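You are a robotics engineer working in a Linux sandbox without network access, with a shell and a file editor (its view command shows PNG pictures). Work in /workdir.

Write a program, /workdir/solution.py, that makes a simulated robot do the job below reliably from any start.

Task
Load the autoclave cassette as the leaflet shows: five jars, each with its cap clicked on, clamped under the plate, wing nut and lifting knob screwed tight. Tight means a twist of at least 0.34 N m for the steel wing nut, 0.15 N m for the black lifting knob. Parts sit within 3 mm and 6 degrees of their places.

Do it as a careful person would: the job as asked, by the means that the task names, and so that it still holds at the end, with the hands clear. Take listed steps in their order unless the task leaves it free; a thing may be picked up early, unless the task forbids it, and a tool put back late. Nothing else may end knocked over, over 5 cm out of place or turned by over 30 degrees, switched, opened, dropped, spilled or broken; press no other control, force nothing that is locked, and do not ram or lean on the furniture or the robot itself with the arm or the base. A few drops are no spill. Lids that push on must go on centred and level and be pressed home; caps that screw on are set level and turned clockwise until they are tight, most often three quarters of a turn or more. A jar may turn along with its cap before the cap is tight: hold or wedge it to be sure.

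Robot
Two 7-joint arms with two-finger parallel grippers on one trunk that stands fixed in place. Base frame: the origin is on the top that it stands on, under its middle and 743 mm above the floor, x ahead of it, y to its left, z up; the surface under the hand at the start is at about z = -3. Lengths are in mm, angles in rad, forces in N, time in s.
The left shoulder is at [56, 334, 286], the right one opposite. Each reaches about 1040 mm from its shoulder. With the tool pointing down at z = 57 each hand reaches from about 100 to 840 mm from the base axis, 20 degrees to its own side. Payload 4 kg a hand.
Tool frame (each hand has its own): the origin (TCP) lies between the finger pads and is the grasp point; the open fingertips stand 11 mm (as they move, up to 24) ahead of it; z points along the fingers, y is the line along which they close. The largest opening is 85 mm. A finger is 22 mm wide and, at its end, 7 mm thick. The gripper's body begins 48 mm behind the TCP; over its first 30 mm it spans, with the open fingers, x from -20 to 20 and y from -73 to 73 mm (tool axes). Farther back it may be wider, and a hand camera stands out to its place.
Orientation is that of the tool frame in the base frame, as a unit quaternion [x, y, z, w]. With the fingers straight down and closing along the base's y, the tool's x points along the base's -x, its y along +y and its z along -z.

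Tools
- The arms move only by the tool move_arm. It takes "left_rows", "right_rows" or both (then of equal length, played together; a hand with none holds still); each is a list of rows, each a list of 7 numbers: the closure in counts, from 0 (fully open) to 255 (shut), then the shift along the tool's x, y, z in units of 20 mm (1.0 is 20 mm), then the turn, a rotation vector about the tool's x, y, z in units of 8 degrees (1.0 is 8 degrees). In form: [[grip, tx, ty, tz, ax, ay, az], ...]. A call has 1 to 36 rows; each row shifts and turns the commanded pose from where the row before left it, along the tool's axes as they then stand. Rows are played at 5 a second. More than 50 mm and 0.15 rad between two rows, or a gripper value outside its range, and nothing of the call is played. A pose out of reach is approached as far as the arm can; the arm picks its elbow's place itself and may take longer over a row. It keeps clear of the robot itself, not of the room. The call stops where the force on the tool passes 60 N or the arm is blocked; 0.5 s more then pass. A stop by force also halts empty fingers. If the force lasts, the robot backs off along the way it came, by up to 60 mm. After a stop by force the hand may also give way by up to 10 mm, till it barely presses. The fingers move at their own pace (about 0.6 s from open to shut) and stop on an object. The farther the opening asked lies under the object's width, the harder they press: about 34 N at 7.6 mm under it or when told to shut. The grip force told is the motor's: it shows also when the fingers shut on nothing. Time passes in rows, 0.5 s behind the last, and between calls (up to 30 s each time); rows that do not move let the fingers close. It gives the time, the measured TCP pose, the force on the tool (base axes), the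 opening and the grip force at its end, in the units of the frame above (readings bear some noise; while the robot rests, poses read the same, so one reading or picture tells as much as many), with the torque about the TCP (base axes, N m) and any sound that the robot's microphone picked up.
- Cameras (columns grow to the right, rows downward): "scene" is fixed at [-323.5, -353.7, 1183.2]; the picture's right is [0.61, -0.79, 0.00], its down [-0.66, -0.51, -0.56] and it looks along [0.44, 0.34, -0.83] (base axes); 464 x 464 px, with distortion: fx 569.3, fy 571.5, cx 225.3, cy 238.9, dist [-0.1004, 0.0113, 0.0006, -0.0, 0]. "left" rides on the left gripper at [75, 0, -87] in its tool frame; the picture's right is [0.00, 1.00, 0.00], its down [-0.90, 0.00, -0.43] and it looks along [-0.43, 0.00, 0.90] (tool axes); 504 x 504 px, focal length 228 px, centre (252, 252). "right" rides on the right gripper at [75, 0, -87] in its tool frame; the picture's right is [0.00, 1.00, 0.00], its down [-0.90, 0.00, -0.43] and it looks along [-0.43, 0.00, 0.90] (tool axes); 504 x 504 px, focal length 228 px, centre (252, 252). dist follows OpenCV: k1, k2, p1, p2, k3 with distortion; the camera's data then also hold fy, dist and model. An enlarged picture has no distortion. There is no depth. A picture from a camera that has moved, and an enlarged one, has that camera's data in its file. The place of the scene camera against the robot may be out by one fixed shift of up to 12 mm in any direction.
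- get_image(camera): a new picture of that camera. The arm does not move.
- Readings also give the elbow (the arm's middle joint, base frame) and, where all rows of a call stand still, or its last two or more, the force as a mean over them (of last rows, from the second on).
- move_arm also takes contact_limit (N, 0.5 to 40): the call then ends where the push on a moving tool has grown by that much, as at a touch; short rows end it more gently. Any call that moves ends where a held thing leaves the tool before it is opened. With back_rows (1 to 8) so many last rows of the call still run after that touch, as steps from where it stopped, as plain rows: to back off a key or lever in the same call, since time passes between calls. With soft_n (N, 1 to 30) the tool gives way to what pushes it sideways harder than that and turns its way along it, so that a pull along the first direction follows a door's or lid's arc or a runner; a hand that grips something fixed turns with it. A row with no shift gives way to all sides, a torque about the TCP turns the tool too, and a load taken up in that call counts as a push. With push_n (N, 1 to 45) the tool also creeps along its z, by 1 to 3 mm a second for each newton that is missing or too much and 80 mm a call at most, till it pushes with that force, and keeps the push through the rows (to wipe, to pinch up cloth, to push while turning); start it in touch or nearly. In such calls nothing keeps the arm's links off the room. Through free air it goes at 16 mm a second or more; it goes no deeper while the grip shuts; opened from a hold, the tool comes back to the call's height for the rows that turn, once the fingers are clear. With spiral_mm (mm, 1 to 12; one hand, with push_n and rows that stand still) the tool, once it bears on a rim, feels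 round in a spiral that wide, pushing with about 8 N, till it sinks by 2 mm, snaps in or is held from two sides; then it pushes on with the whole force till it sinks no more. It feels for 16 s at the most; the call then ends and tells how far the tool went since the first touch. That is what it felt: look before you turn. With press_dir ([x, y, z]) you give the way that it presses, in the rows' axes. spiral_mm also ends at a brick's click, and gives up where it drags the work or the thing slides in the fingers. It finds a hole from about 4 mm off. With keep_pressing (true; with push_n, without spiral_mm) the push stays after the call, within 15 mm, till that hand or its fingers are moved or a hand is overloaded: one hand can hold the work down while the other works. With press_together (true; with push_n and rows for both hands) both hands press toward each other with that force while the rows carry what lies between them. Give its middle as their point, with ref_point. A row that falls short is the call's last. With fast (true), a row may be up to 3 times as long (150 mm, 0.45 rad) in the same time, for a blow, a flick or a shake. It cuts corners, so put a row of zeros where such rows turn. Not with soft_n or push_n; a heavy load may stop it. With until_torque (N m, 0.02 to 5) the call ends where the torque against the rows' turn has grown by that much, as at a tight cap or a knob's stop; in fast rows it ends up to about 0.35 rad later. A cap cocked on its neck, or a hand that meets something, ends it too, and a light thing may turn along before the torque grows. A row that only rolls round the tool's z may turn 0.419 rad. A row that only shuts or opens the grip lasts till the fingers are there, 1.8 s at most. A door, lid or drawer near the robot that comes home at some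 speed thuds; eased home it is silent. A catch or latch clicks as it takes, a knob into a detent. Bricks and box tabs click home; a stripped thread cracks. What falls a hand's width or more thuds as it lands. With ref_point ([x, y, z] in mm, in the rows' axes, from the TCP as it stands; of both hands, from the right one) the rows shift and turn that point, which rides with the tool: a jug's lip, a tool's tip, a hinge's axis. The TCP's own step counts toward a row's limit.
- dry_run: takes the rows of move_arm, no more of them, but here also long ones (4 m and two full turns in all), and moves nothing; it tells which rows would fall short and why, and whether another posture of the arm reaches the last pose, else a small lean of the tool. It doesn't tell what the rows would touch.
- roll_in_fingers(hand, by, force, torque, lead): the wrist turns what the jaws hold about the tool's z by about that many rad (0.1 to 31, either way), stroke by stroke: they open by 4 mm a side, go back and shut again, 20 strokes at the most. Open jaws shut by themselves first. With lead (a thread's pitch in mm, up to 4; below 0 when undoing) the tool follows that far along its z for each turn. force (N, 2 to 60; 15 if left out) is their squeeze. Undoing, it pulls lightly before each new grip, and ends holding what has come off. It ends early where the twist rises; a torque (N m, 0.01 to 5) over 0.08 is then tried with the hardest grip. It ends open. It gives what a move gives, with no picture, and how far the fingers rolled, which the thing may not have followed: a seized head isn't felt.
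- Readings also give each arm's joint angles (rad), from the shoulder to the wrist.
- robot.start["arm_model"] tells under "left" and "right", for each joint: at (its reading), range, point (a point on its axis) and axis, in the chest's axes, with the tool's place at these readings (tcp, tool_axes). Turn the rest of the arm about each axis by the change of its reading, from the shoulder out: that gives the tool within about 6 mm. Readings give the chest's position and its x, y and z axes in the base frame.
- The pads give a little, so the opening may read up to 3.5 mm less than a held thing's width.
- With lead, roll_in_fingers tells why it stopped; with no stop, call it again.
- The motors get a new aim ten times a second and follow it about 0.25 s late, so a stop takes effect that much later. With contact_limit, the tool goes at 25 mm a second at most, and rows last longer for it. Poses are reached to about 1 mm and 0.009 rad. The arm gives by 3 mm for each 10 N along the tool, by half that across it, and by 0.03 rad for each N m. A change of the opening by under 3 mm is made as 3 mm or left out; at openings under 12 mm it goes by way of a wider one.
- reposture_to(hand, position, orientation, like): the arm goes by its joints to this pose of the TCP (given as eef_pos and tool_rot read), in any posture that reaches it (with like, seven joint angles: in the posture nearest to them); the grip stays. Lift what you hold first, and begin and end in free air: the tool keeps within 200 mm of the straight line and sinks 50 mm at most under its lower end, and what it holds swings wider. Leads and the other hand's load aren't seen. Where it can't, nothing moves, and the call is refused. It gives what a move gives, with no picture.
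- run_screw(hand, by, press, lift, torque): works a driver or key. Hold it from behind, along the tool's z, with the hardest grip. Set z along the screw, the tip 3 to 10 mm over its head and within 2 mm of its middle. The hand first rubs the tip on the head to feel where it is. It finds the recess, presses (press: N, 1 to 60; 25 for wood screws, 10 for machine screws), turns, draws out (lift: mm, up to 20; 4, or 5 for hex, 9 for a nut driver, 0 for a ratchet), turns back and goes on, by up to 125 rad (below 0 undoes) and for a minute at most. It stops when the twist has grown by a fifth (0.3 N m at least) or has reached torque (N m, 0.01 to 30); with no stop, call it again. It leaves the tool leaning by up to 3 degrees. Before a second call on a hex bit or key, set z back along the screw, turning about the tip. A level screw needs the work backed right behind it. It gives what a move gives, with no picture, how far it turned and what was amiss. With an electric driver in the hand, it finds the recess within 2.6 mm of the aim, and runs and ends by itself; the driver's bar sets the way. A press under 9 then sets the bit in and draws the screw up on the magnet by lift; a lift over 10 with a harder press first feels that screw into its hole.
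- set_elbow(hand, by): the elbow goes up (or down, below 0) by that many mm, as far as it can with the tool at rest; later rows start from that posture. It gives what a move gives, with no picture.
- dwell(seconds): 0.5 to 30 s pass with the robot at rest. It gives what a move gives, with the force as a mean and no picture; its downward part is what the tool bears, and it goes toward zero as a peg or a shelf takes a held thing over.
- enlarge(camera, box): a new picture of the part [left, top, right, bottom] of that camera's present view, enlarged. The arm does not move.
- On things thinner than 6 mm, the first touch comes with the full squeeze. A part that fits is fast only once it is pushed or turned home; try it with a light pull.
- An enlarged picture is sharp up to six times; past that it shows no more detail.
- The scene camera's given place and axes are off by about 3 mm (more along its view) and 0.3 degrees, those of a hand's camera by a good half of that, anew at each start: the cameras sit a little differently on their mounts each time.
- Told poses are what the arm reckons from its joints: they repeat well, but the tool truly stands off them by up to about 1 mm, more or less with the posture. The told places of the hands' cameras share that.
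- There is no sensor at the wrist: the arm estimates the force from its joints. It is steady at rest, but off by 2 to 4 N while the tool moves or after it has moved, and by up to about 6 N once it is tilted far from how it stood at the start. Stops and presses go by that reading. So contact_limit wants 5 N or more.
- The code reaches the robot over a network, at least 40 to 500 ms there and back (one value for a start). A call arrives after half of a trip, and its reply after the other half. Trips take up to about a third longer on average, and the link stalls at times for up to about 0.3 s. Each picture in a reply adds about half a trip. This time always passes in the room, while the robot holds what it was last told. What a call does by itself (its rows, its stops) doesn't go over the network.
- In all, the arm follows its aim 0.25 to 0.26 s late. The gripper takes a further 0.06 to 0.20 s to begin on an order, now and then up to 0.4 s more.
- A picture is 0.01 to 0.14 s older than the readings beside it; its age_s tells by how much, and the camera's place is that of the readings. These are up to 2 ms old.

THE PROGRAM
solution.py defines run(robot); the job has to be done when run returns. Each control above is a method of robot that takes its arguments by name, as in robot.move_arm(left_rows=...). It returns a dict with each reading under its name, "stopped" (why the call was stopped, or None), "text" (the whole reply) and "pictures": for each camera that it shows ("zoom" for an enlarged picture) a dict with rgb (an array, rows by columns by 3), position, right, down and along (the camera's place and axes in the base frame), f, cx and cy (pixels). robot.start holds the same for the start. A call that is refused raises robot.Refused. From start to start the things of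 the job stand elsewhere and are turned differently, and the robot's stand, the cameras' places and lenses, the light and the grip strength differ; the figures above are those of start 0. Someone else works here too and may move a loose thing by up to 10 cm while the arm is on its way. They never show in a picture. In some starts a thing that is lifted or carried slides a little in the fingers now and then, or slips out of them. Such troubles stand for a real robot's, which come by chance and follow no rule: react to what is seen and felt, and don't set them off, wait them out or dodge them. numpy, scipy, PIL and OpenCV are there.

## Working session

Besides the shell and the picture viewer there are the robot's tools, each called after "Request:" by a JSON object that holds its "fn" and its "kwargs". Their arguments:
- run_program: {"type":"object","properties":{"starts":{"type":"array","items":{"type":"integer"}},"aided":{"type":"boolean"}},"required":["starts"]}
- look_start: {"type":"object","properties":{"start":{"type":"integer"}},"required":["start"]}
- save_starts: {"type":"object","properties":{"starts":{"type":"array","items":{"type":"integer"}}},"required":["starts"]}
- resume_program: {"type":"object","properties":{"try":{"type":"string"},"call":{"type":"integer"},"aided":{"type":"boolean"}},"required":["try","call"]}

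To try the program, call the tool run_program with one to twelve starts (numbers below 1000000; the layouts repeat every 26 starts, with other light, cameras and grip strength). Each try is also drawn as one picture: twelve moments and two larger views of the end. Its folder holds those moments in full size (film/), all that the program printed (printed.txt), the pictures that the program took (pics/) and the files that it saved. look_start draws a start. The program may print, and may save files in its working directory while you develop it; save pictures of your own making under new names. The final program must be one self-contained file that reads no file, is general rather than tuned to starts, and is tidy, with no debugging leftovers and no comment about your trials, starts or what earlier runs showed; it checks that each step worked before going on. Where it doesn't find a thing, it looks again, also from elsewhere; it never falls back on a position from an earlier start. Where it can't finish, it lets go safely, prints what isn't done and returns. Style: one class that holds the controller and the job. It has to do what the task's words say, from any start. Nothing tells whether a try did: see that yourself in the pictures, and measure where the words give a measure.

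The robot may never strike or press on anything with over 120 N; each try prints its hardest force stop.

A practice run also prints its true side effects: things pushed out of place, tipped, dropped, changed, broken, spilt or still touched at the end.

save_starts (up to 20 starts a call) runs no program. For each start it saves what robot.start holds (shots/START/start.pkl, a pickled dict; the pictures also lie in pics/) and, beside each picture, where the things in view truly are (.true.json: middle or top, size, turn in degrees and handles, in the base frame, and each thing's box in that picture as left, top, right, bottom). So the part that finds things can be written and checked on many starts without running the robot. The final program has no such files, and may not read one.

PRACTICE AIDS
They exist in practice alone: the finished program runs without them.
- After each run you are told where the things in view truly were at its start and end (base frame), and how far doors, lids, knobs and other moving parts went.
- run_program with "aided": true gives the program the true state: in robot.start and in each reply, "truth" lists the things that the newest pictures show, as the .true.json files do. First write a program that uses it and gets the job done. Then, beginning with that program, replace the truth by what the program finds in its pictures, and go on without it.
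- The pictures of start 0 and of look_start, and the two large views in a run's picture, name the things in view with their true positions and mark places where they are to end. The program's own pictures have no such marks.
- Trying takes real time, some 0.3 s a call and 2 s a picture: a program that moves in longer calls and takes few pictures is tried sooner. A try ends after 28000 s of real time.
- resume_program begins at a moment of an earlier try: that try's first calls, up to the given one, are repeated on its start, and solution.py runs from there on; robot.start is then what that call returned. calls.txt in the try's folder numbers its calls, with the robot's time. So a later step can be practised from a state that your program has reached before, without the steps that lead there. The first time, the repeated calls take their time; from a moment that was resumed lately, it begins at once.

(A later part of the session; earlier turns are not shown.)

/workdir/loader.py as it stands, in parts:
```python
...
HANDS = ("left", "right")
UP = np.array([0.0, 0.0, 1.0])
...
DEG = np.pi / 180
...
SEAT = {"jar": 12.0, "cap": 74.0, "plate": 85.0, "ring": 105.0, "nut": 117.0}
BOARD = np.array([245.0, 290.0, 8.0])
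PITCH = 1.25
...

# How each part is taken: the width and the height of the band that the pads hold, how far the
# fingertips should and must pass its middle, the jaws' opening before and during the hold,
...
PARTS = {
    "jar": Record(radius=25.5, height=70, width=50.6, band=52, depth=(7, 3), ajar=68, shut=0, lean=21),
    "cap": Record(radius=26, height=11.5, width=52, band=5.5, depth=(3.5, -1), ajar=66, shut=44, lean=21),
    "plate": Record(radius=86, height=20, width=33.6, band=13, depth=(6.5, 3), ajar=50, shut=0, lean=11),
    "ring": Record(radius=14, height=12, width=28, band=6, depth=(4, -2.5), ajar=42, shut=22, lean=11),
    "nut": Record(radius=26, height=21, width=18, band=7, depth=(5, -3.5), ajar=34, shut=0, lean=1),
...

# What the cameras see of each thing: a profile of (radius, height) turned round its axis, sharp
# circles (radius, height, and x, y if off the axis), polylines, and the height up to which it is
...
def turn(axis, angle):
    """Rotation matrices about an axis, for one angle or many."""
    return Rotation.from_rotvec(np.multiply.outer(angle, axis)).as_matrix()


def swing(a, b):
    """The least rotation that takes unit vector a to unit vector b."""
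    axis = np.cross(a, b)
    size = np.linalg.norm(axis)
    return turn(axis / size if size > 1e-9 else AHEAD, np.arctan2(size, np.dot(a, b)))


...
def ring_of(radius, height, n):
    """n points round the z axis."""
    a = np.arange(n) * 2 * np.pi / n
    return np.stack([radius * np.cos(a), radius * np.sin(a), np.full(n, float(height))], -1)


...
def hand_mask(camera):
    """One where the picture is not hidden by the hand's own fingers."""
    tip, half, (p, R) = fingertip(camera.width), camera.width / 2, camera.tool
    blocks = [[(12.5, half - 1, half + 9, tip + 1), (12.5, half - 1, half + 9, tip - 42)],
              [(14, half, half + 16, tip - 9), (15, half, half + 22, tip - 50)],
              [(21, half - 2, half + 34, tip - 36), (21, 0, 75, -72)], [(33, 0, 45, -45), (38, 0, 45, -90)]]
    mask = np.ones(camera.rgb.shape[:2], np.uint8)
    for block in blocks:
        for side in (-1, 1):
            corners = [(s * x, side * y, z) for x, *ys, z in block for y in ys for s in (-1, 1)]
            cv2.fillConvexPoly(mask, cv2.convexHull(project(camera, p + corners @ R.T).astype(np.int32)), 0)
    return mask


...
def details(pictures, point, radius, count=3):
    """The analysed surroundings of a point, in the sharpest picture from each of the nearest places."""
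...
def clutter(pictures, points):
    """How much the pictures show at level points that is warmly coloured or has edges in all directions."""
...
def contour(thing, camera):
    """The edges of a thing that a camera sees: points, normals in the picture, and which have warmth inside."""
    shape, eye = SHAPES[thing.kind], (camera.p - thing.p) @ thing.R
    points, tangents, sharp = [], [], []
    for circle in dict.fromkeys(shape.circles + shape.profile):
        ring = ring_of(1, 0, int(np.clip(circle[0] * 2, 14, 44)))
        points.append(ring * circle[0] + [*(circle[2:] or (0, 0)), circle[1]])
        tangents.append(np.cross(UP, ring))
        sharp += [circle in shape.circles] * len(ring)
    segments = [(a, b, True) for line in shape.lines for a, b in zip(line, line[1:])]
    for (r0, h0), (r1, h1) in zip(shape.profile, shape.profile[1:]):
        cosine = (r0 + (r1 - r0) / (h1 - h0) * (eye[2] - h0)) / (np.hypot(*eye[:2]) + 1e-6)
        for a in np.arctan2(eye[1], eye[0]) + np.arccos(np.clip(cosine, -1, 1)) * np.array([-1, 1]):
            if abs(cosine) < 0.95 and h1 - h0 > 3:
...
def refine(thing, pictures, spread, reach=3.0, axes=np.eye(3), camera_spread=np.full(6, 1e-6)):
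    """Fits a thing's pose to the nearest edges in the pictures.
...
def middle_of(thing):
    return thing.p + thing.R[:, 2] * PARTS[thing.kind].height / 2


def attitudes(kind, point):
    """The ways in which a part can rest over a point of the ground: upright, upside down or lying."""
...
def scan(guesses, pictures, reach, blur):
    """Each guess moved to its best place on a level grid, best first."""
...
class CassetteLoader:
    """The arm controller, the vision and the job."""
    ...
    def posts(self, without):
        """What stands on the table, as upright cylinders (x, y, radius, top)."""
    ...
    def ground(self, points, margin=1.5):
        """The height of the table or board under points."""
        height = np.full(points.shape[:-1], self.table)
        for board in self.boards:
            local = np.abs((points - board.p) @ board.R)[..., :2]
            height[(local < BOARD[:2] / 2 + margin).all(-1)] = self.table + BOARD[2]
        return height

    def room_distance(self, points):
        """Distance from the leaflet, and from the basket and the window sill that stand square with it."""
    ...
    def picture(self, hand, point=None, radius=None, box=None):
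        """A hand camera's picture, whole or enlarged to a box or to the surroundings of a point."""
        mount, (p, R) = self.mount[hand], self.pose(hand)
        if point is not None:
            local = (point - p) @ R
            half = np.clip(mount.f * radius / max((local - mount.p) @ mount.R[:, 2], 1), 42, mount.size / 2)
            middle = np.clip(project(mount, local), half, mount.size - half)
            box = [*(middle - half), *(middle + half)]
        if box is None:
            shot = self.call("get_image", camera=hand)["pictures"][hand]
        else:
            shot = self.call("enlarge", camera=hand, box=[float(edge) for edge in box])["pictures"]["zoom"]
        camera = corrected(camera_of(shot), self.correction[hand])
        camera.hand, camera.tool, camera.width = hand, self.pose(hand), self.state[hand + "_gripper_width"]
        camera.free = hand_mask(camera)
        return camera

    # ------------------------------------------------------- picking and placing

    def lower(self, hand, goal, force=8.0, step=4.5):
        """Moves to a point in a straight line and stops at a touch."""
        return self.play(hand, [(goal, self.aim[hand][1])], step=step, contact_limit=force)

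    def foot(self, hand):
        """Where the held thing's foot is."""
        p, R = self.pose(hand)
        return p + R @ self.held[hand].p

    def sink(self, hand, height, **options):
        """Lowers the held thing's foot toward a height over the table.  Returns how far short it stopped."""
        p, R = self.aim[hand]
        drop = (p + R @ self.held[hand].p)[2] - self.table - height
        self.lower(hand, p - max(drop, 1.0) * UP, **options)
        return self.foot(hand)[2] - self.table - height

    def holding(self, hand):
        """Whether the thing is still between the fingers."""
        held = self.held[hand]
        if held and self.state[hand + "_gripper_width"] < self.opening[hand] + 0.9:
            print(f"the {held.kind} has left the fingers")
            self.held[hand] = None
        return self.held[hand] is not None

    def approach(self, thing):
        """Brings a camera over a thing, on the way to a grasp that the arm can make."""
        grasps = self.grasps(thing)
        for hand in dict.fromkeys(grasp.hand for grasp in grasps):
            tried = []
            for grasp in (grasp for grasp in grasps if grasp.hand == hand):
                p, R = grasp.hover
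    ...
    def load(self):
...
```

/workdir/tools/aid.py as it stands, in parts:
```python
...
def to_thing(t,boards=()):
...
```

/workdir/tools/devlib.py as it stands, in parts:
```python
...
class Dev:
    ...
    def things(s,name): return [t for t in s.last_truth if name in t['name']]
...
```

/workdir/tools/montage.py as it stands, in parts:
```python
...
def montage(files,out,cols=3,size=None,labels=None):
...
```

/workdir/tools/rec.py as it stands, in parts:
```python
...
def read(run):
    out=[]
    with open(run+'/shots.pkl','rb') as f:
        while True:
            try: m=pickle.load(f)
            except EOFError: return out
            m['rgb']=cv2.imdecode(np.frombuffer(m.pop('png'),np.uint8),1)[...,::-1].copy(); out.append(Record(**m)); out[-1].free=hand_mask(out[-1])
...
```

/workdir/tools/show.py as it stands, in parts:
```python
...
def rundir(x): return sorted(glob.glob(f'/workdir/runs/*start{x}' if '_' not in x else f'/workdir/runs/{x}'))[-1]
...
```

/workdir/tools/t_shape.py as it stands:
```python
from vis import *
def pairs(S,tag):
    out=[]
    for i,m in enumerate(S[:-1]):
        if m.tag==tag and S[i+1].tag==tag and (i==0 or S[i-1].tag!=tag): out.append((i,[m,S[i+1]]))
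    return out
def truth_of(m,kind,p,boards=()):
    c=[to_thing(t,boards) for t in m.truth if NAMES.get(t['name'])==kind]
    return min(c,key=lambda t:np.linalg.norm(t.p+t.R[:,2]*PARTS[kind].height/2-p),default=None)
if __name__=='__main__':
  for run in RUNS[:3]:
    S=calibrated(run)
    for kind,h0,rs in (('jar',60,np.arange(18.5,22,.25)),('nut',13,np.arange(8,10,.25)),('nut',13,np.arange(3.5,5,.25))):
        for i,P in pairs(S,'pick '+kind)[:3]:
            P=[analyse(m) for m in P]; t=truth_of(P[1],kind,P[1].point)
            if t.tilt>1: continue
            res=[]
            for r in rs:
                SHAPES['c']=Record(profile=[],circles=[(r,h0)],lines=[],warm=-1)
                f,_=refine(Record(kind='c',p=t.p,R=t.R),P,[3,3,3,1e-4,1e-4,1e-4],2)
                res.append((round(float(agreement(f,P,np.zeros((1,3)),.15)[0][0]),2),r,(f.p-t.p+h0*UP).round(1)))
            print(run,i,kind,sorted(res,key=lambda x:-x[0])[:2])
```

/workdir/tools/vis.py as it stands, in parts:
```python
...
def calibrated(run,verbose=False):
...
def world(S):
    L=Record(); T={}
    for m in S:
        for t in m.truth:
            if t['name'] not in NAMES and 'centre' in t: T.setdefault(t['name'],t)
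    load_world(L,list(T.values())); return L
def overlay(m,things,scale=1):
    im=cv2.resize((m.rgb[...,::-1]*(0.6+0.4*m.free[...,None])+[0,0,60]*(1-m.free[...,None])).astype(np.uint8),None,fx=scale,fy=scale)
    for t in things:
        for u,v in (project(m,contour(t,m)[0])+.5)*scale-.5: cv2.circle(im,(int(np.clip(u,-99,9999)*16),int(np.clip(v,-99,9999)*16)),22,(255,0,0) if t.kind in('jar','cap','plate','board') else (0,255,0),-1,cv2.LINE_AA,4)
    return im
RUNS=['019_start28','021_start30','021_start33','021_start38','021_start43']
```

View /workdir/out/m1.png

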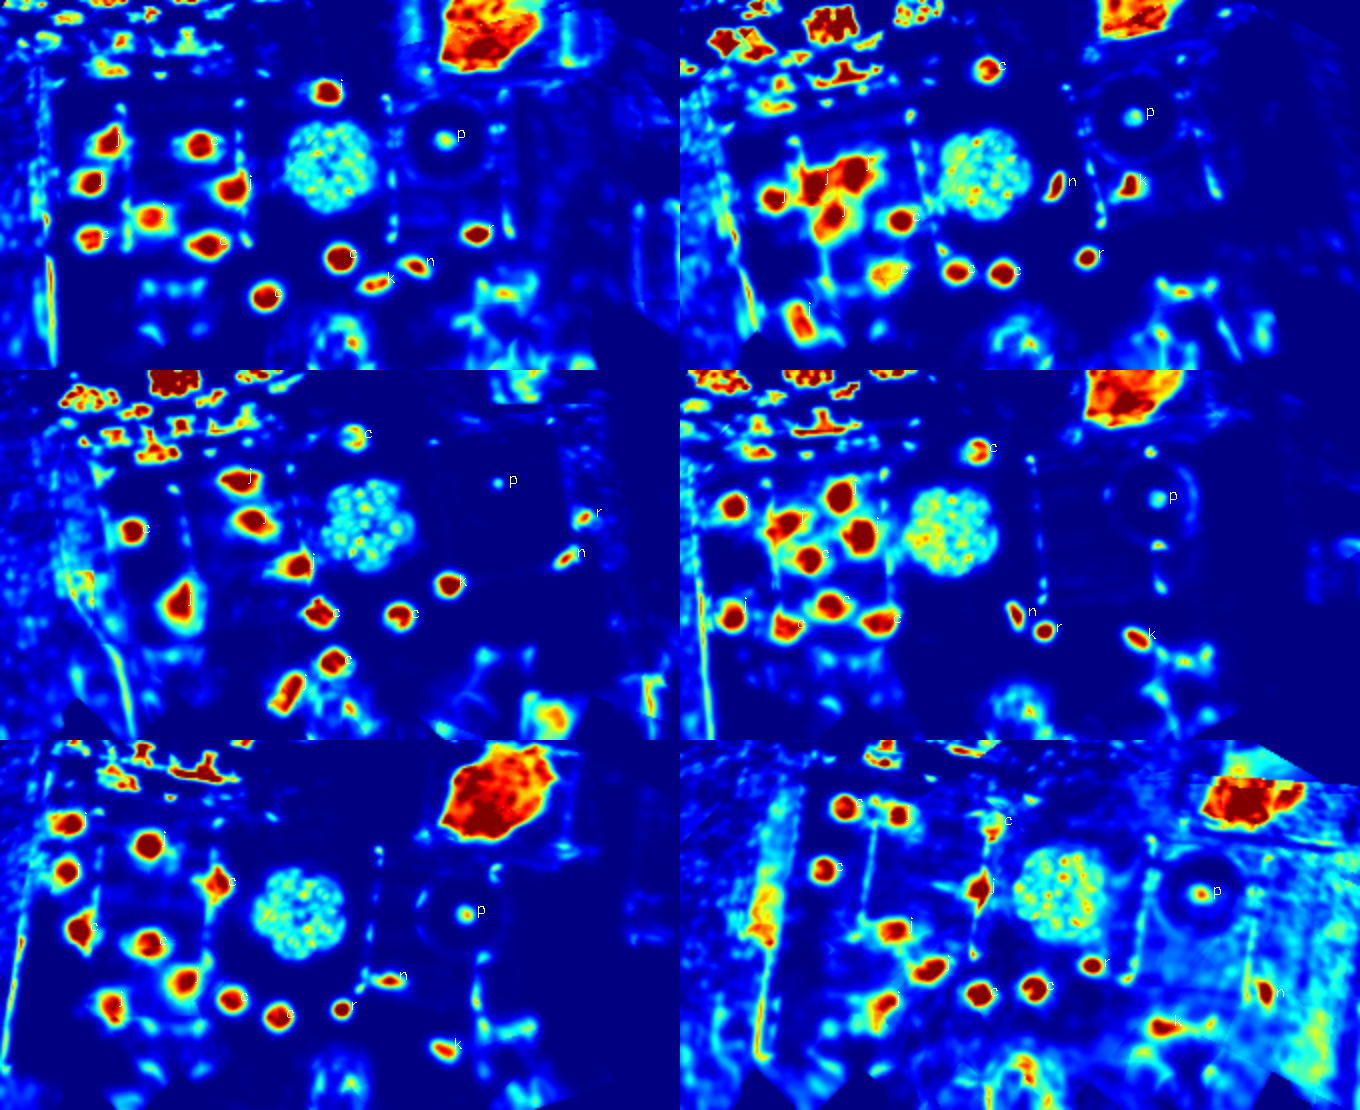

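```bash
cd /workdir && python3 - <<'EOF'
s=open('loader.py').read()
s=s.replace('''        camera.free = hand_mask(camera)
        return camera
''','''        camera.free = hand_mask(camera)
        return camera

    def settle(self, guess, pictures):
        """Fits a part near a guess, and sets it exactly on the table or a board if it nearly stands so."""
        thing, _ = refine(guess, pictures, [6, 6, 4, 0.2, 0.2, 0.2], 2 + PARTS[guess.kind].width / 25)
        part, axis, middle = PARTS[thing.kind], thing.R[:, 2], middle_of(thing)
        under = middle[2] - part.height / 2 - self.table
        level = BOARD[2] * (under > BOARD[2] / 2)
        if abs(axis[2]) > np.cos(5 * DEG) and abs(under - level) < 2.5:
            R = swing(axis, np.sign(axis[2]) * UP) @ thing.R
            flat = Record(kind=thing.kind, p=middle + (level - under) * UP - R[:, 2] * part.height / 2, R=R)
            thing, _ = refine(flat, pictures, [2, 2, 0.2, 1e-4, 1e-4, 0.1], 1.5)
        thing.score = thing.edges + 0.5 * thing.colour
        return thing

    def identify(self, point, kinds, pictures, reach=18.0):
        """The part that best matches what the pictures show near a point, or None."""
        point = np.r_[point[:2], self.ground(point[None], 0)]
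        views = details(pictures, point + 20 * UP, reach + max(PARTS[kind].radius + 35 for kind in kinds))
        found = []
        for kind in kinds if views else ():
            guesses = scan(attitudes(kind, point), views, reach, np.clip(PARTS[kind].width / 14, 1.5, 3.5))
            found += [self.settle(guess, views) for guess in guesses[:3] if guess.score > max(0.2, 0.7 * guesses[0].score)]
        self.debug = found
        return max(found, key=lambda thing: thing.score, default=None)

    def find_fixture(self, kind, pictures, middle, reach, headings):
        """Finds something large that stands level on the table."""
        middle = np.r_[middle[:2], self.table]
        views = details(pictures, middle, 500)
        guesses = [Record(kind=kind, p=middle, R=R) for R in turn(UP, headings)]
        return max((refine(guess, views, [6, 6, 2, 1e-4, 1e-4, 0.05], 5)[0]
                    for guess in scan(guesses, views, reach, 3.5)[:3]), key=lambda thing: thing.edges)
''')
open('loader.py','w').write(s)
EOF
cd tools && cat > t_fix.py <<'EOF'
import sys; sys.path.insert(0,'/workdir/tools')
from t_shape import *
def fake():
    return CassetteLoader(Record(start=pickle.load(open('/workdir/shots/0/start.pkl','rb'))))
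yaw=lambda R: np.degrees(np.arctan2(R[1,0],R[0,0]))
if __name__=='__main__':
  ims=[]
  for run in RUNS+['018_start27']:
    S=read(rundir(run)); P=[m for m in S if m.tag=='survey' and not m.box]; W=world(S); L=fake(); t0=time.time()
    c=L.find_fixture('cassette',P[:1],np.array([340,0.]),190,np.arange(0,72,5)*DEG); print(run,'cass',(c.p-W.cassette.p).round(1),round((yaw(c.R)-yaw(W.cassette.R)+36)%72-36,1),round(c.edges,2),round(time.time()-t0,1))
    L.table=W.table; F=[c]
    for kind,off,reach,hs in (('leaflet',(190,295,0),130,np.arange(-20,21,2)),('board',(0,270,0),130,np.arange(-24,25,2)),('board',(0,-275,0),130,np.arange(-24,25,2)),('plate',(30,-290,0),200,np.zeros(1))):
        t0=time.time(); f=L.find_fixture(kind,P,c.p+off,reach,hs*DEG); F.append(f)
        T={'leaflet':[getattr(W,'leaflet',None)],'board':W.boards,'plate':[truth_of(m,'plate',f.p) for m in P]}[kind]; t=min([t for t in T if t],key=lambda t:np.linalg.norm(t.p-f.p),default=f)
        print('   ',kind,((f.p-t.p)@f.R).round(1),round(yaw(f.R)-yaw(t.R),1),round(f.edges,2),round(time.time()-t0,1))
    ims+=[overlay(P[i],F) for i in (0,-2)]
  montage(ims,'/workdir/out/m1.png',4,380)
EOF
python3 t_fix.py
```

```text
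019_start28 cass [-2.6 -1.2  0.5] -0.3 0.63 1.4
    leaflet [0. 0. 0.] 0.0 0.66 1.0
    board [ 70.8 -21.5  -0.4] 0.2 0.38 1.5
    board [17.8 23.8  0.6] 0.5 0.44 1.5
    plate [-3.6  0.8  0.8] 88.0 0.73 0.2
021_start30 cass [1.7 0.9 2.4] -0.7 0.65 1.4
    leaflet [ 1.8  4.2 -0.6] -0.9 0.62 1.0
    board [-21.2  22.6  -1.9] -0.3 0.39 1.5
    board [-21.2 -22.5   0.8] 0.3 0.46 1.5
    plate [ 0.5  0.1 -0.2] 76.0 0.7 0.2
021_start33 cass [ 0.8  1.7 -1.2] -0.4 0.54 1.5
    leaflet [ 1.8 -1.8 -0.2] 0.4 0.78 0.7
    board [ 71.9 -25.1   2.1] 0.3 0.39 1.6
    board [ 23.  -22.9  -1.6] 0.0 0.42 1.6
    plate [ -64.  -170.   -12.4] 71.0 0.22 0.2
021_start38 cass [2.4 1.7 1.3] -0.4 0.7 1.4
    leaflet [-0.   2.9 -1.9] 0.2 0.62 1.0
    board [61.7 26.4  1.7] 0.2 0.42 1.4
    board [-20.1 -21.1   0.1] -0.2 0.44 1.5
    plate [ 2.2  2.1 -6.1] -81.0 0.42 0.2
021_start43 cass [-1.1 -2.   0.7] -0.3 0.63 1.4
    leaflet [0. 0. 0.] 0.0 0.71 1.0
    board [ 24.6 -21.7  -2.1] 0.4 0.44 1.5
    board [ 20.4 -24.9  -0.8] -0.0 0.45 1.4
    plate [-1.2 -1.3 -1.5] -154.0 0.69 0.2
018_start27 cass [2.9 3.  1.8] -0.0 0.73 1.2
    leaflet [0.4 2.5 6.5] 0.3 0.76 0.6
    board [ 66.  -21.    0.9] 0.0 0.43 1.4
    board [ 25.7 -21.3  -1.8] -0.3 0.48 1.4
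    plate [ 3.   0.8 -1.4] 99.0 0.68 0.2
```

View /workdir/out/m1.png

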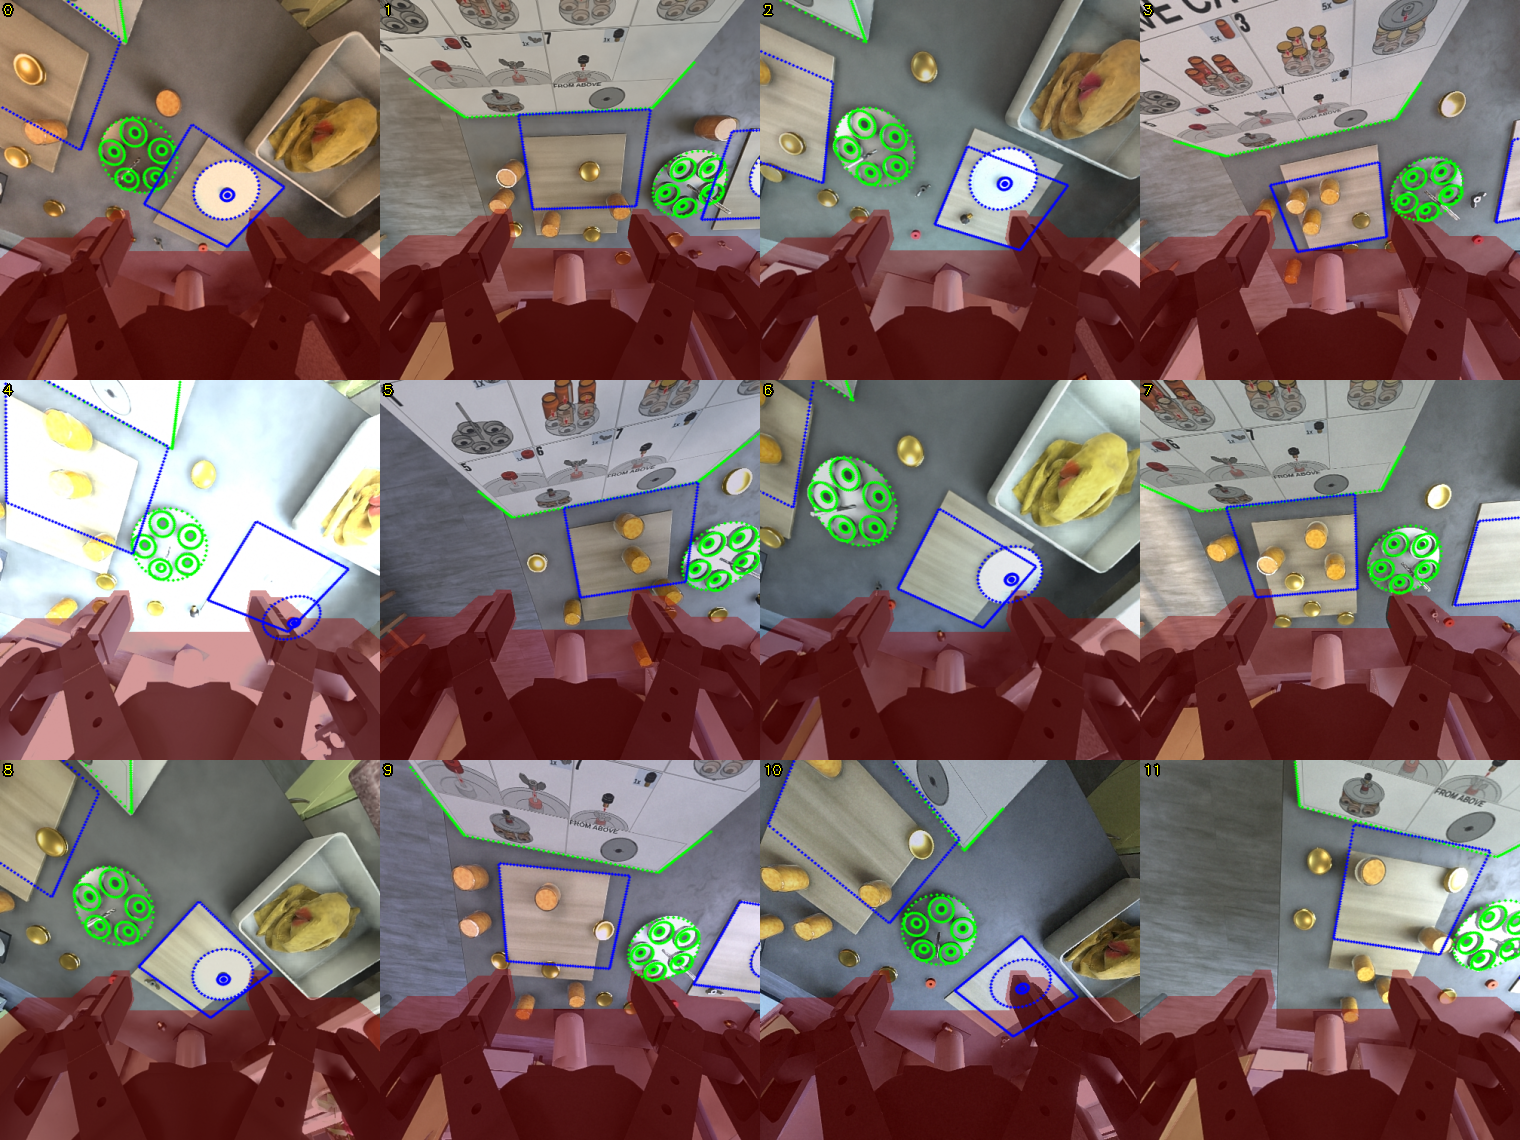

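```bash
cd /workdir && sed -i 's/BOARD = np.array(\[245.0, 290.0, 8.0\])/BOARD = np.array([290.0, 245.0, 8.0])/; s/\[(33, 0, 45, -45), (38, 0, 45, -90)\]/[(32, 0, 30, -58), (38, 0, 45, -90)]/' loader.py && cd tools && cat > /tmp/t.py <<'EOF'
import sys; sys.path.insert(0,'/workdir/tools')
from t_shape import *
S=read(rundir('021_start33')); I=[i for i,m in enumerate(S) if m.hand=='right']; I=[1,5,7,9,13,14]+[i for i in I if i>120][:18]
montage([overlay(S[i],[]) if i==1 else S[i].rgb[...,::-1].copy() for i in I],'/workdir/out/m1.png',6,250,[f'{i} {S[i].tag}' for i in I])
import glob
v=[]
for d in sorted(glob.glob('/workdir/shots/*'),key=lambda d:int(os.path.basename(d))):
    st=pickle.load(open(d+'/start.pkl','rb')); v.append((os.path.basename(d),[int(100*(np.asarray(st['pictures'][h]['rgb'])[:280].min(-1)>245).mean()) for h in HANDS]))
print(v)
EOF
python3 /tmp/t.py; ls ../runs/021_start33/pics | head -4
```

```text
[('0', [6, 0]), ('2', [0, 1]), ('3', [0, 0]), ('4', [0, 2]), ('5', [0, 4]), ('6', [0, 6]), ('7', [0, 0]), ('8', [0, 0]), ('9', [0, 0]), ('10', [3, 0]), ('11', [0, 0]), ('12', [0, 0]), ('13', [0, 0]), ('14', [3, 1]), ('15', [2, 2]), ('16', [4, 18]), ('17', [1, 0]), ('18', [0, 0]), ('19', [3, 3]), ('20', [0, 2]), ('21', [0, 6]), ('22', [0, 0]), ('23', [0, 1]), ('24', [0, 1]), ('25', [1, 3]), ('26', [5, 9]), ('27', [8, 0]), ('28', [1, 0]), ('31', [0, 7]), ('34', [4, 0]), ('36', [0, 4]), ('43', [0, 0]), ('53', [4, 0]), ('79', [0, 0]), ('1001', [1, 0])]
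000_left.json
000_left.png
000_right.json
000_right.png
```

View /workdir/out/m1.png

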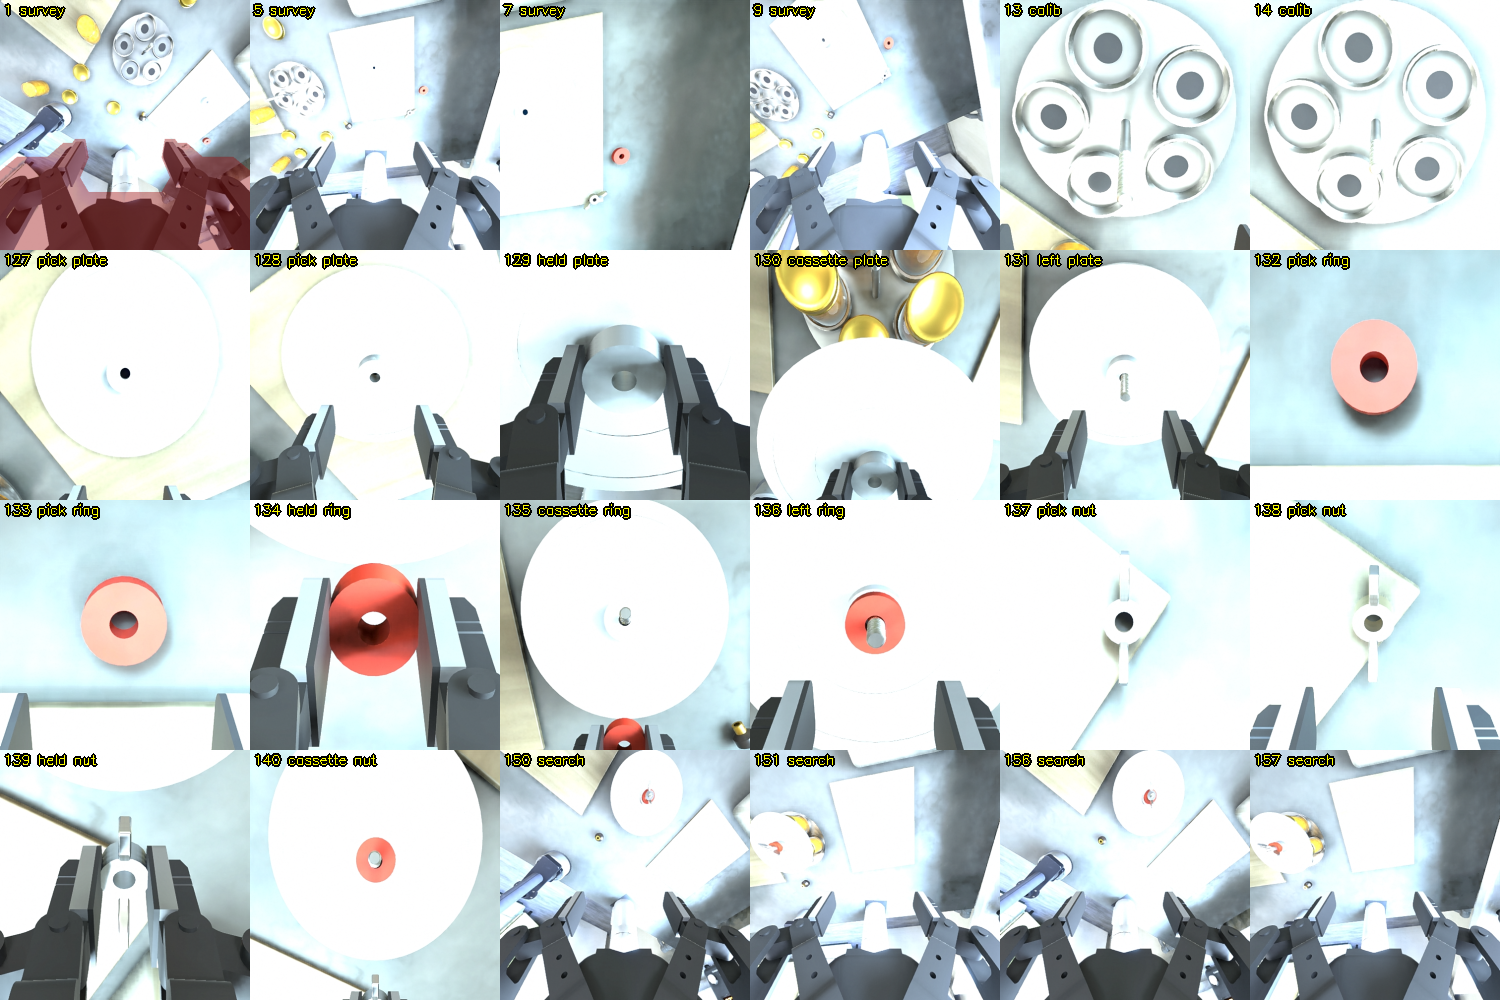

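```bash
cd /workdir && python3 - <<'EOF'
s=open('loader.py').read()
s=s.replace("int(np.clip(circle[0] * 2, 14, 44))","int(np.clip(circle[0] * 2, 30, 44))")
s=s.replace('''    def find_fixture(self''','''    def recognise(self, pictures, kinds):
        """Adds to the known things those of the kinds that the pictures show and that are still missing."""
        grid = np.mgrid[-60:700:4, -680:680:4, 0:1].T[0] + (self.table + 12) * UP
        promise = clutter(pictures, grid) * (self.room_distance(grid) > 0)
        for _ in range(45):
            for x, y, radius, _ in self.posts(None):
                promise[np.hypot(grid[..., 0] - x, grid[..., 1] - y) < radius + 9] = 0
            point = grid.reshape(-1, 3)[promise.argmax()]
            if promise.max() < 0.12:
                break
            pm=promise.max()
            promise[np.linalg.norm(grid - point, axis=-1) < 24] = 0
            thing = self.identify(point, kinds, pictures)
            self.report(point,pm,thing)
            if thing and thing.score > 0.55:
                self.things.append(thing)

    def find_fixture(self''')
open('loader.py','w').write(s)
EOF
cd tools && cat > t_rec.py <<'EOF'
from t_fix import *
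tilt=lambda t: round(np.degrees(np.arccos(np.clip(t.R[2,2],-1,1))))
for run in sys.argv[1:]:
    S=calibrated(run); A=[m for m in S if m.tag=='survey']; P=[m for m in A if not m.box]; W=world(S); L=fake(); t0=time.time()
    L.table=W.table; L.cassette=c=W.cassette
    L.leaflet=L.find_fixture('leaflet',P,c.p+(190,295,0),130,np.arange(-20,21,2)*DEG); h=yaw(L.leaflet.R)
    L.boards=[L.find_fixture('board',P,c.p+L.leaflet.R@(0,y,0),70,(h+np.arange(-10,11,2))*DEG) for y in (270,-275)]
    print(run,[(round(b.edges,2),min([np.linalg.norm(b.p-t.p) for t in W.boards]).round(1)) for b in L.boards])
    T=[to_thing(t,W.boards) for t in {tuple(t['centre']):t for m in A for t in m.truth if t['name'] in NAMES}.values()]
    false=[]
    def report(point,pm,thing):
        t=min(T,key=lambda t:np.linalg.norm((middle_of(t)-point)[:2])); d=np.linalg.norm((middle_of(t)-point)[:2])
        if d>35: false.append('%.2f'%pm+(':%s%.2f'%(thing.kind[0],thing.score) if thing else '')); return
        print(' %.2f'%pm,t.kind,t.tilt,'d%.0f'%d,'|',' '.join('%s%d e%.2f c%.2f err%.1f;'%(f.kind,tilt(f),f.edges,f.colour,np.linalg.norm(middle_of(f)-middle_of(t))) for f in sorted({(f.kind,tilt(f)//45):f for f in sorted(L.debug,key=lambda f:f.score)}.values(),key=lambda f:-f.score)[:3]))
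    L.report=report; L.recognise(A,list(PARTS)); print(' false',' '.join(false),'time %.0f'%(time.time()-t0),len(T))
EOF
python3 t_rec.py 021_start33 021_start30
```

```text
021_start33 [(np.float64(0.75), np.float64(1.9)), (np.float64(0.75), np.float64(1.6))]
 1.18 jar 0 d8 | jar178 e0.79 c0.53 err5.4; jar0 e0.62 c0.43 err1.5; cap3 e0.42 c0.38 err23.6;
 1.18 knob 90 d4 | knob92 e0.47 c0.14 err1.1; ring82 e0.32 c-0.01 err7.2; ring98 e0.32 c-0.01 err7.0;
 1.16 cap 9 d19 | cap0 e0.75 c0.53 err3.5; cap180 e0.69 c0.48 err3.6; knob8 e0.38 c0.57 err16.1;
 1.15 cap 0 d15 | cap0 e0.75 c0.49 err2.0; cap180 e0.69 c0.50 err2.5; ring105 e0.35 c0.33 err23.2;
 1.12 cap 0 d6 | cap0 e0.81 c0.55 err1.3; cap176 e0.72 c0.56 err3.1; jar176 e0.43 c0.14 err24.9;
 1.05 cap 0 d16 | cap0 e0.79 c0.45 err1.4; cap172 e0.69 c0.40 err1.8; jar166 e0.56 c0.35 err24.5;
 1.05 jar 0 d3 | jar180 e0.72 c0.68 err8.2; jar0 e0.64 c0.63 err1.1; cap15 e0.36 c0.18 err33.5;
 1.04 jar 0 d11 | jar180 e0.73 c0.57 err8.2; jar0 e0.63 c0.56 err0.7; cap25 e0.36 c0.18 err24.7;
 0.98 jar 0 d11 | jar180 e0.70 c0.60 err5.9; jar0 e0.69 c0.58 err1.9; jar96 e0.50 c0.42 err15.6;
 0.98 jar 0 d10 | jar179 e0.74 c0.83 err7.3; jar0 e0.67 c0.83 err1.0; knob79 e0.31 c0.41 err24.5;
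 0.81 nut 0 d6 | nut0 e0.46 c0.00 err1.1; ring86 e0.30 c0.00 err16.7; ring94 e0.29 c0.00 err16.5;
 0.77 jar 0 d34 | jar167 e0.42 c0.33 err3.6; jar97 e0.39 c0.36 err16.2; knob91 e0.31 c0.42 err24.1;
 0.75 jar 0 d35 | jar174 e0.39 c0.14 err9.3; cap9 e0.23 c0.25 err34.9; knob82 e0.18 c0.33 err24.7;
 0.74 ring 0 d4 | ring0 e0.74 c0.13 err0.8; knob4 e0.24 c0.51 err9.4; plate7 e0.39 c0.00 err3.9;
 0.67 cap 0 d17 | cap0 e0.83 c0.22 err1.9; cap173 e0.67 c0.26 err2.4; jar174 e0.70 c-0.05 err26.8;
 0.65 jar 0 d35 | knob16 e0.19 c0.38 err21.7; ring86 e0.23 c0.20 err25.6; knob89 e0.17 c0.23 err27.7;
 0.64 jar 0 d35 | jar88 e0.23 c0.46 err19.0; jar92 e0.25 c0.40 err19.5; knob88 e0.22 c0.31 err24.0;
 0.61 jar 0 d34 | jar175 e0.53 c0.41 err4.5; cap9 e0.23 c0.24 err35.0; cap180 e0.21 c0.25 err35.8;
 0.60 knob 90 d22 | knob92 e0.47 c0.13 err1.2; ring98 e0.32 c-0.01 err7.0; nut89 e0.28 c0.00 err8.5;
 0.56 jar 0 d35 | jar91 e0.25 c0.40 err19.8; ring86 e0.27 c0.19 err30.2; ring94 e0.26 c0.19 err30.4;
 0.53 knob 90 d28 | ring81 e0.31 c-0.01 err7.4; ring99 e0.31 c-0.01 err7.2; nut12 e0.30 c0.00 err9.5;
 false 1.13:r0.44 0.82:r0.38 0.81:r0.44 0.81:r0.63 0.67:n0.46 0.67:r0.52 0.66:r0.21 0.65:r0.41 0.64:k0.63 0.62:r0.54 0.57 0.56:r0.62 0.56:j0.40 0.56:j0.34 0.55:n0.42 0.54:r0.53 0.51:c0.38 0.51:n0.43 0.50:r0.28 0.48:r0.32 0.48:k0.29 0.48:r0.68 0.48:r0.36 0.47:c0.47 time 35 14
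021_start30 [(np.float64(0.82), np.float64(1.5)), (np.float64(0.92), np.float64(2.6))]
 1.23 jar 0 d7 | jar180 e0.74 c0.69 err8.0; jar0 e0.66 c0.67 err0.6; knob74 e0.33 c0.49 err25.3;
 1.22 ring 0 d3 | ring0 e0.87 c0.90 err0.8; knob6 e0.53 c0.47 err3.6; plate13 e0.42 c0.00 err3.5;
 1.18 jar 0 d9 | jar180 e0.71 c0.71 err8.0; jar0 e0.64 c0.66 err0.5; cap6 e0.30 c0.16 err29.8;
 1.14 nut 0 d6 | nut0 e0.73 c0.00 err0.8; knob174 e0.25 c0.00 err5.4; knob76 e0.24 c0.00 err3.7;
 1.11 cap 0 d4 | cap174 e0.75 c0.38 err2.7; cap5 e0.74 c0.36 err1.3; knob9 e0.39 c0.32 err19.6;
 1.10 knob 90 d6 | knob91 e0.54 c0.52 err0.8; knob72 e0.26 c0.64 err17.3; ring86 e0.18 c0.28 err4.0;
 1.10 cap 0 d7 | cap0 e0.80 c0.39 err0.8; cap175 e0.74 c0.38 err2.4; ring89 e0.34 c0.31 err17.7;
 1.05 jar 0 d10 | jar180 e0.70 c0.85 err8.0; jar0 e0.68 c0.82 err1.1; cap16 e0.42 c0.23 err30.3;
 1.01 jar 0 d10 | jar2 e0.75 c0.70 err2.9; jar177 e0.63 c0.74 err4.3; cap0 e0.37 c0.39 err33.0;
 0.96 cap 0 d5 | cap0 e0.77 c0.38 err0.5; cap180 e0.69 c0.30 err2.1; jar172 e0.40 c0.21 err27.5;
 0.93 jar 0 d13 | jar179 e0.69 c0.82 err5.3; jar0 e0.61 c0.78 err1.6; knob89 e0.26 c0.44 err21.6;
 0.88 cap 0 d12 | cap0 e0.73 c0.45 err0.9; cap174 e0.67 c0.44 err3.1; jar7 e0.42 c0.16 err25.3;
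 0.81 cap 12 d26 | cap9 e0.65 c0.55 err2.3; cap170 e0.63 c0.50 err2.9; knob7 e0.28 c0.40 err13.5;
 0.63 jar 0 d35 | jar90 e0.27 c0.41 err17.1; jar81 e0.26 c0.39 err20.4; cap13 e0.30 c0.01 err64.3;
 0.61 jar 0 d34 | jar72 e0.29 c0.46 err20.0; cap16 e0.27 c0.32 err29.5; jar90 e0.22 c0.27 err18.2;
 0.57 cap 12 d34 | cap166 e0.44 c0.32 err4.4; cap13 e0.30 c0.21 err7.8; knob7 e0.18 c0.26 err19.2;
 0.54 jar 0 d34 | jar87 e0.27 c0.35 err23.0; ring86 e0.23 c0.32 err29.3; knob7 e0.20 c0.34 err24.8;
 false 1.01:j0.38 0.97:k0.41 0.94:r0.51 0.81:r0.58 0.76:r0.59 0.76:j0.97 0.75:r0.31 0.74:j0.37 0.72 0.71:c0.38 0.67:j0.33 0.66:r0.30 0.64:j0.58 0.63:r0.38 0.63:r0.24 0.62:r0.33 0.62:j1.06 0.59:j0.34 0.58:j0.78 0.58:c0.30 0.58:j0.23 0.57:r0.60 0.56:r0.24 0.55:r0.36 0.55 0.53:c0.58 0.53:r0.32 0.53:j0.41 time 39 14
```

```bash
cd /workdir && python3 - <<'EOF'
s=open('loader.py').read()
a=s.index('    def settle(self'); b=s.index('    def find_fixture(self')
s=s[:a]+'''    def settle(self, guess, pictures):
        """Fits a part near a guess and scores the match.  One that nearly stands level is set exactly so."""
        thing, _ = refine(guess, pictures, [6, 6, 3, 0.2, 0.2, 0.2], 2 + PARTS[guess.kind].width / 25)
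        part, axis, middle = PARTS[thing.kind], thing.R[:, 2], middle_of(thing)
        under = middle[2] - part.height / 2 - self.ground(middle[None], 3)[0]
        if abs(axis[2]) > np.cos(5 * DEG) and abs(under) < 2.5:
            R = swing(axis, np.sign(axis[2]) * UP) @ thing.R
            level = Record(kind=thing.kind, p=middle - under * UP - R[:, 2] * part.height / 2, R=R)
            thing, _ = refine(level, pictures, [2, 2, 0.2, 1e-4, 1e-4, 0.1], 1.5)
        hull = thing.p + np.vstack([ring_of(r, h, 16) for r, h in part.hull]) @ thing.R.T
        afloat = abs((hull[:, 2] - self.ground(hull, 0)).min())
        thing.score = (thing.edges + 0.5 * thing.colour - 0.03 * np.clip(afloat - 2, 0, 8)
                       - 0.04 * (axis[2] < -0.7))
        return thing

    def identify(self, point, kinds, pictures, reach=18.0):
        """The part that best matches what the pictures show near a point, or None."""
        point = np.r_[point[:2], self.ground(point[None], 0)]
        views = details(pictures, point + 20 * UP, reach + max(PARTS[kind].radius + 35 for kind in kinds))
        found = []
        for kind in kinds if views else ():
            guesses = scan(attitudes(kind, point), views, reach, np.clip(PARTS[kind].width / 14, 1.5, 3.5))
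            found += [self.settle(guess, views) for guess in guesses[:3] if guess.score > max(0.15, 0.7 * guesses[0].score)]
        self.debug = found
        best = max(found, key=lambda thing: thing.score, default=None)
        return best if best and best.score > PARTS[best.kind].match else None

    def spare(self, kind):
        """How many parts of a kind are not yet in the cassette."""
        return 5 - len(self.filled[kind]) if kind in self.filled else int(kind not in self.stacked)

    def remember(self, thing):
        """Adds a part to the map.  Of those that overlap, or that are too many, the better matches stay."""
        kept = []
        for new in sorted(self.things + [thing], key=lambda t: -t.score):
            apart = all(np.linalg.norm((middle_of(new) - middle_of(old))[:2])
                        > 0.4 * (PARTS[new.kind].width + PARTS[old.kind].width) for old in kept)
            if apart and sum(old.kind == new.kind for old in kept) < self.spare(new.kind):
                kept.append(new)
        self.things = kept

    def recognise(self, pictures):
        """Adds to the map the parts that the pictures show, till none is missing."""
        grid = np.mgrid[-60:700:4, -680:680:4, 0:1].T[0] + (self.table + 12) * UP
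        x, y, _ = np.moveaxis((grid - self.leaflet.p) @ self.leaflet.R, -1, 0)
        on_table = (self.room_distance(grid) > 10) & (x < np.where(y > -225, -10, 130))
        promise = cv2.GaussianBlur(clutter(pictures, grid) * on_table, (0, 0), 2) * on_table
        for _ in range(40):
            sure = [thing for thing in self.things if thing.score > PARTS[thing.kind].match + 0.2]
            kinds = [kind for kind in PARTS if sum(thing.kind == kind for thing in sure) < self.spare(kind)]
            taken = [(middle_of(thing), PARTS[thing.kind].width / 2 + 22) for thing in sure]
            taken += [(self.cassette.p, 98), (0 * UP, 65)] + [(place, 50) for place in self.shoulder.values()]
            for place, radius in taken:
                promise[np.linalg.norm((grid - place)[..., :2], axis=-1) < radius] = 0
            if promise.max() < 0.1 or not kinds:
                break
            point = grid.reshape(-1, 3)[promise.argmax()]
            pm=promise.max()
            promise[np.linalg.norm(grid - point, axis=-1) < 26] = 0
            thing = self.identify(point, kinds, pictures)
            self.report(point,pm,thing)
            if thing:
                self.remember(thing)

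'''+s[b:]
a=s.index('# How each part is taken'); b=s.index('# What the cameras see')
s=s[:a]+'''# Each part's size, the circles (radius, height) that it can rest on, and the least score at which
# a picture shows it.  Then how it is taken: the width and the height of the band that the pads
# hold, how far the fingertips should and must pass its middle, the jaws' opening before and during
# the hold, and how far the hand may lean against the part's axis while fitting it.
PARTS = {
    "jar": Record(radius=25.5, height=70, hull=[(25, 0), (25.5, 55), (22, 70)], match=0.6,
                  width=50.6, band=52, depth=(7, 3), ajar=68, shut=0, lean=21),
    "cap": Record(radius=26, height=11.5, hull=[(26, 0), (25, 11.5)], match=0.62,
                  width=52, band=5.5, depth=(3.5, -1), ajar=66, shut=44, lean=21),
    "plate": Record(radius=86, height=20, hull=[(86, 0), (17, 0)], match=0.24,
                    width=33.6, band=13, depth=(6.5, 3), ajar=50, shut=0, lean=11),
    "ring": Record(radius=14, height=12, hull=[(14, 0), (14, 12)], match=0.6,
                   width=28, band=6, depth=(4, -2.5), ajar=42, shut=22, lean=11),
    "nut": Record(radius=26, height=21, hull=[(9, 0), (9, 12), (2, 21)], match=0.36,
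                  width=18, band=7, depth=(5, -2.5), ajar=34, shut=0, lean=1),
    "knob": Record(radius=14, height=34, hull=[(7, 0), (14, 18), (14, 30), (10, 34)], match=0.45,
                   width=27.5, band=24, depth=(8, 2), ajar=44, shut=0, lean=1),
}

'''+s[b:]
open('loader.py','w').write(s)
EOF
cd tools && cat > t_rec.py <<'EOF'
from t_fix import *
tilt=lambda t: round(np.degrees(np.arccos(np.clip(t.R[2,2],-1,1))))
for run in sys.argv[1:]:
    S=calibrated(run); A=[m for m in S if m.tag=='survey']; P=[m for m in A if not m.box]; W=world(S); L=fake(); t0=time.time()
    L.table=W.table; L.cassette=c=W.cassette
    L.leaflet=L.find_fixture('leaflet',P,c.p+(190,295,0),130,np.arange(-20,21,2)*DEG); h=yaw(L.leaflet.R)
    L.boards=[L.find_fixture('board',P,c.p+L.leaflet.R@(0,y,0),70,(h+np.arange(-10,11,2))*DEG) for y in (270,-275)]
    print(run,' '.join('%.2f %.1f;'%(b.edges,min([np.linalg.norm(b.p-t.p) for t in W.boards])) for b in L.boards))
    T=[to_thing(t,W.boards) for t in {tuple(t['centre']):t for m in A for t in m.truth if t['name'] in NAMES}.values()]
    false=[]; err=lambda f: min([np.linalg.norm(middle_of(t)-middle_of(f)) for t in T if t.kind==f.kind]+[99])
    def report(point,pm,thing):
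        false.append('%s%d:%.2f@%d,%d'%(thing.kind[0],tilt(thing),thing.score,*thing.p[:2]) if thing and err(thing)>10 else '')
    L.report=report; L.recognise(A)
    print('  ',' '.join('%s%d:%.2f/%.1f'%(f.kind[0],tilt(f),f.score,err(f)) for f in sorted(L.things,key=lambda f:f.kind)))
    print('   false',*filter(None,false),'n',len(false),'time %.0f'%(time.time()-t0),len(L.things),'of',len(T))
EOF
python3 t_rec.py 021_start33 021_start30 021_start38 & python3 t_rec.py 021_start43 019_start28 018_start27 > /tmp/o; wait; cat /tmp/o
```

```text
021_start33 0.75 1.9; 0.75 1.6;
   c0:1.09/1.3 c0:1.01/1.4 c0:1.00/1.9 c0:0.94/1.9 c0:0.84/3.5 j0:1.09/1.0 j0:0.98/1.9 j0:0.95/1.1 j0:0.91/0.7 j178:0.90/5.1 k92:0.54/1.1 n0:0.46/1.1 r0:0.80/0.8
   false n85:0.42@260,531 n85:0.42@254,530 n96:0.44@282,523 n91:0.45@215,519 n 40 time 28 13 of 14
021_start30 0.82 1.5; 0.92 2.6;
   c0:0.99/0.8 c0:0.96/0.5 c0:0.95/0.9 c5:0.93/1.4 c9:0.92/2.3 j2:1.10/2.7 j0:1.09/1.1 j0:1.00/1.6 j0:1.00/0.6 j0:0.97/0.5 k91:0.81/0.8 n0:0.73/0.8 r0:1.32/0.8
   false n 40 time 12 13 of 14
021_start38 0.49 5.8; 0.78 2.4;
   c6:0.84/8.2 c8:0.80/7.2 c7:0.77/8.8 c4:0.75/8.3 c5:0.74/7.6 j2:0.96/7.1 j173:0.66/5.7 j6:0.64/7.3 j6:0.63/7.2 k87:0.64/0.9 n0:0.70/0.6 r0:1.32/1.4
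   false n 40 time 26 12 of 14
021_start43 0.84 1.8; 0.82 2.4;
   c8:1.13/2.3 c0:1.12/1.1 c6:1.03/2.1 c5:1.00/3.3 c168:0.88/3.3 j0:1.07/0.8 j0:1.04/1.2 j0:1.00/1.3 j0:0.98/0.7 j0:0.97/0.8 k87:0.62/0.3 n0:0.63/0.5 p0:0.81/0.5 r0:1.33/0.5
   false n 40 time 18 14 of 14
019_start28 0.74 1.7; 0.85 2.0;
   c0:1.22/0.8 c0:1.13/0.5 c0:0.96/0.4 c3:0.92/4.7 c10:0.83/1.7 j0:1.09/0.6 j0:1.05/0.7 j0:1.01/0.7 j0:0.98/0.6 j0:0.96/0.8 k90:0.67/1.1 n0:0.59/1.1 p0:0.81/0.4 r0:1.27/0.3
   false n 16 time 12 14 of 14
018_start27 0.69 1.6; 0.91 2.3;
   c0:1.03/1.0 c0:0.98/0.9 c7:0.98/0.8 c0:0.98/1.1 c169:0.82/1.6 j0:0.97/0.4 j0:0.97/0.7 j0:0.94/0.4 j0:0.87/0.4 j0:0.76/0.8 k91:0.74/1.2 n0:0.59/1.4 p0:0.78/0.6 r0:1.15/0.9
   false n 40 time 19 14 of 14
```

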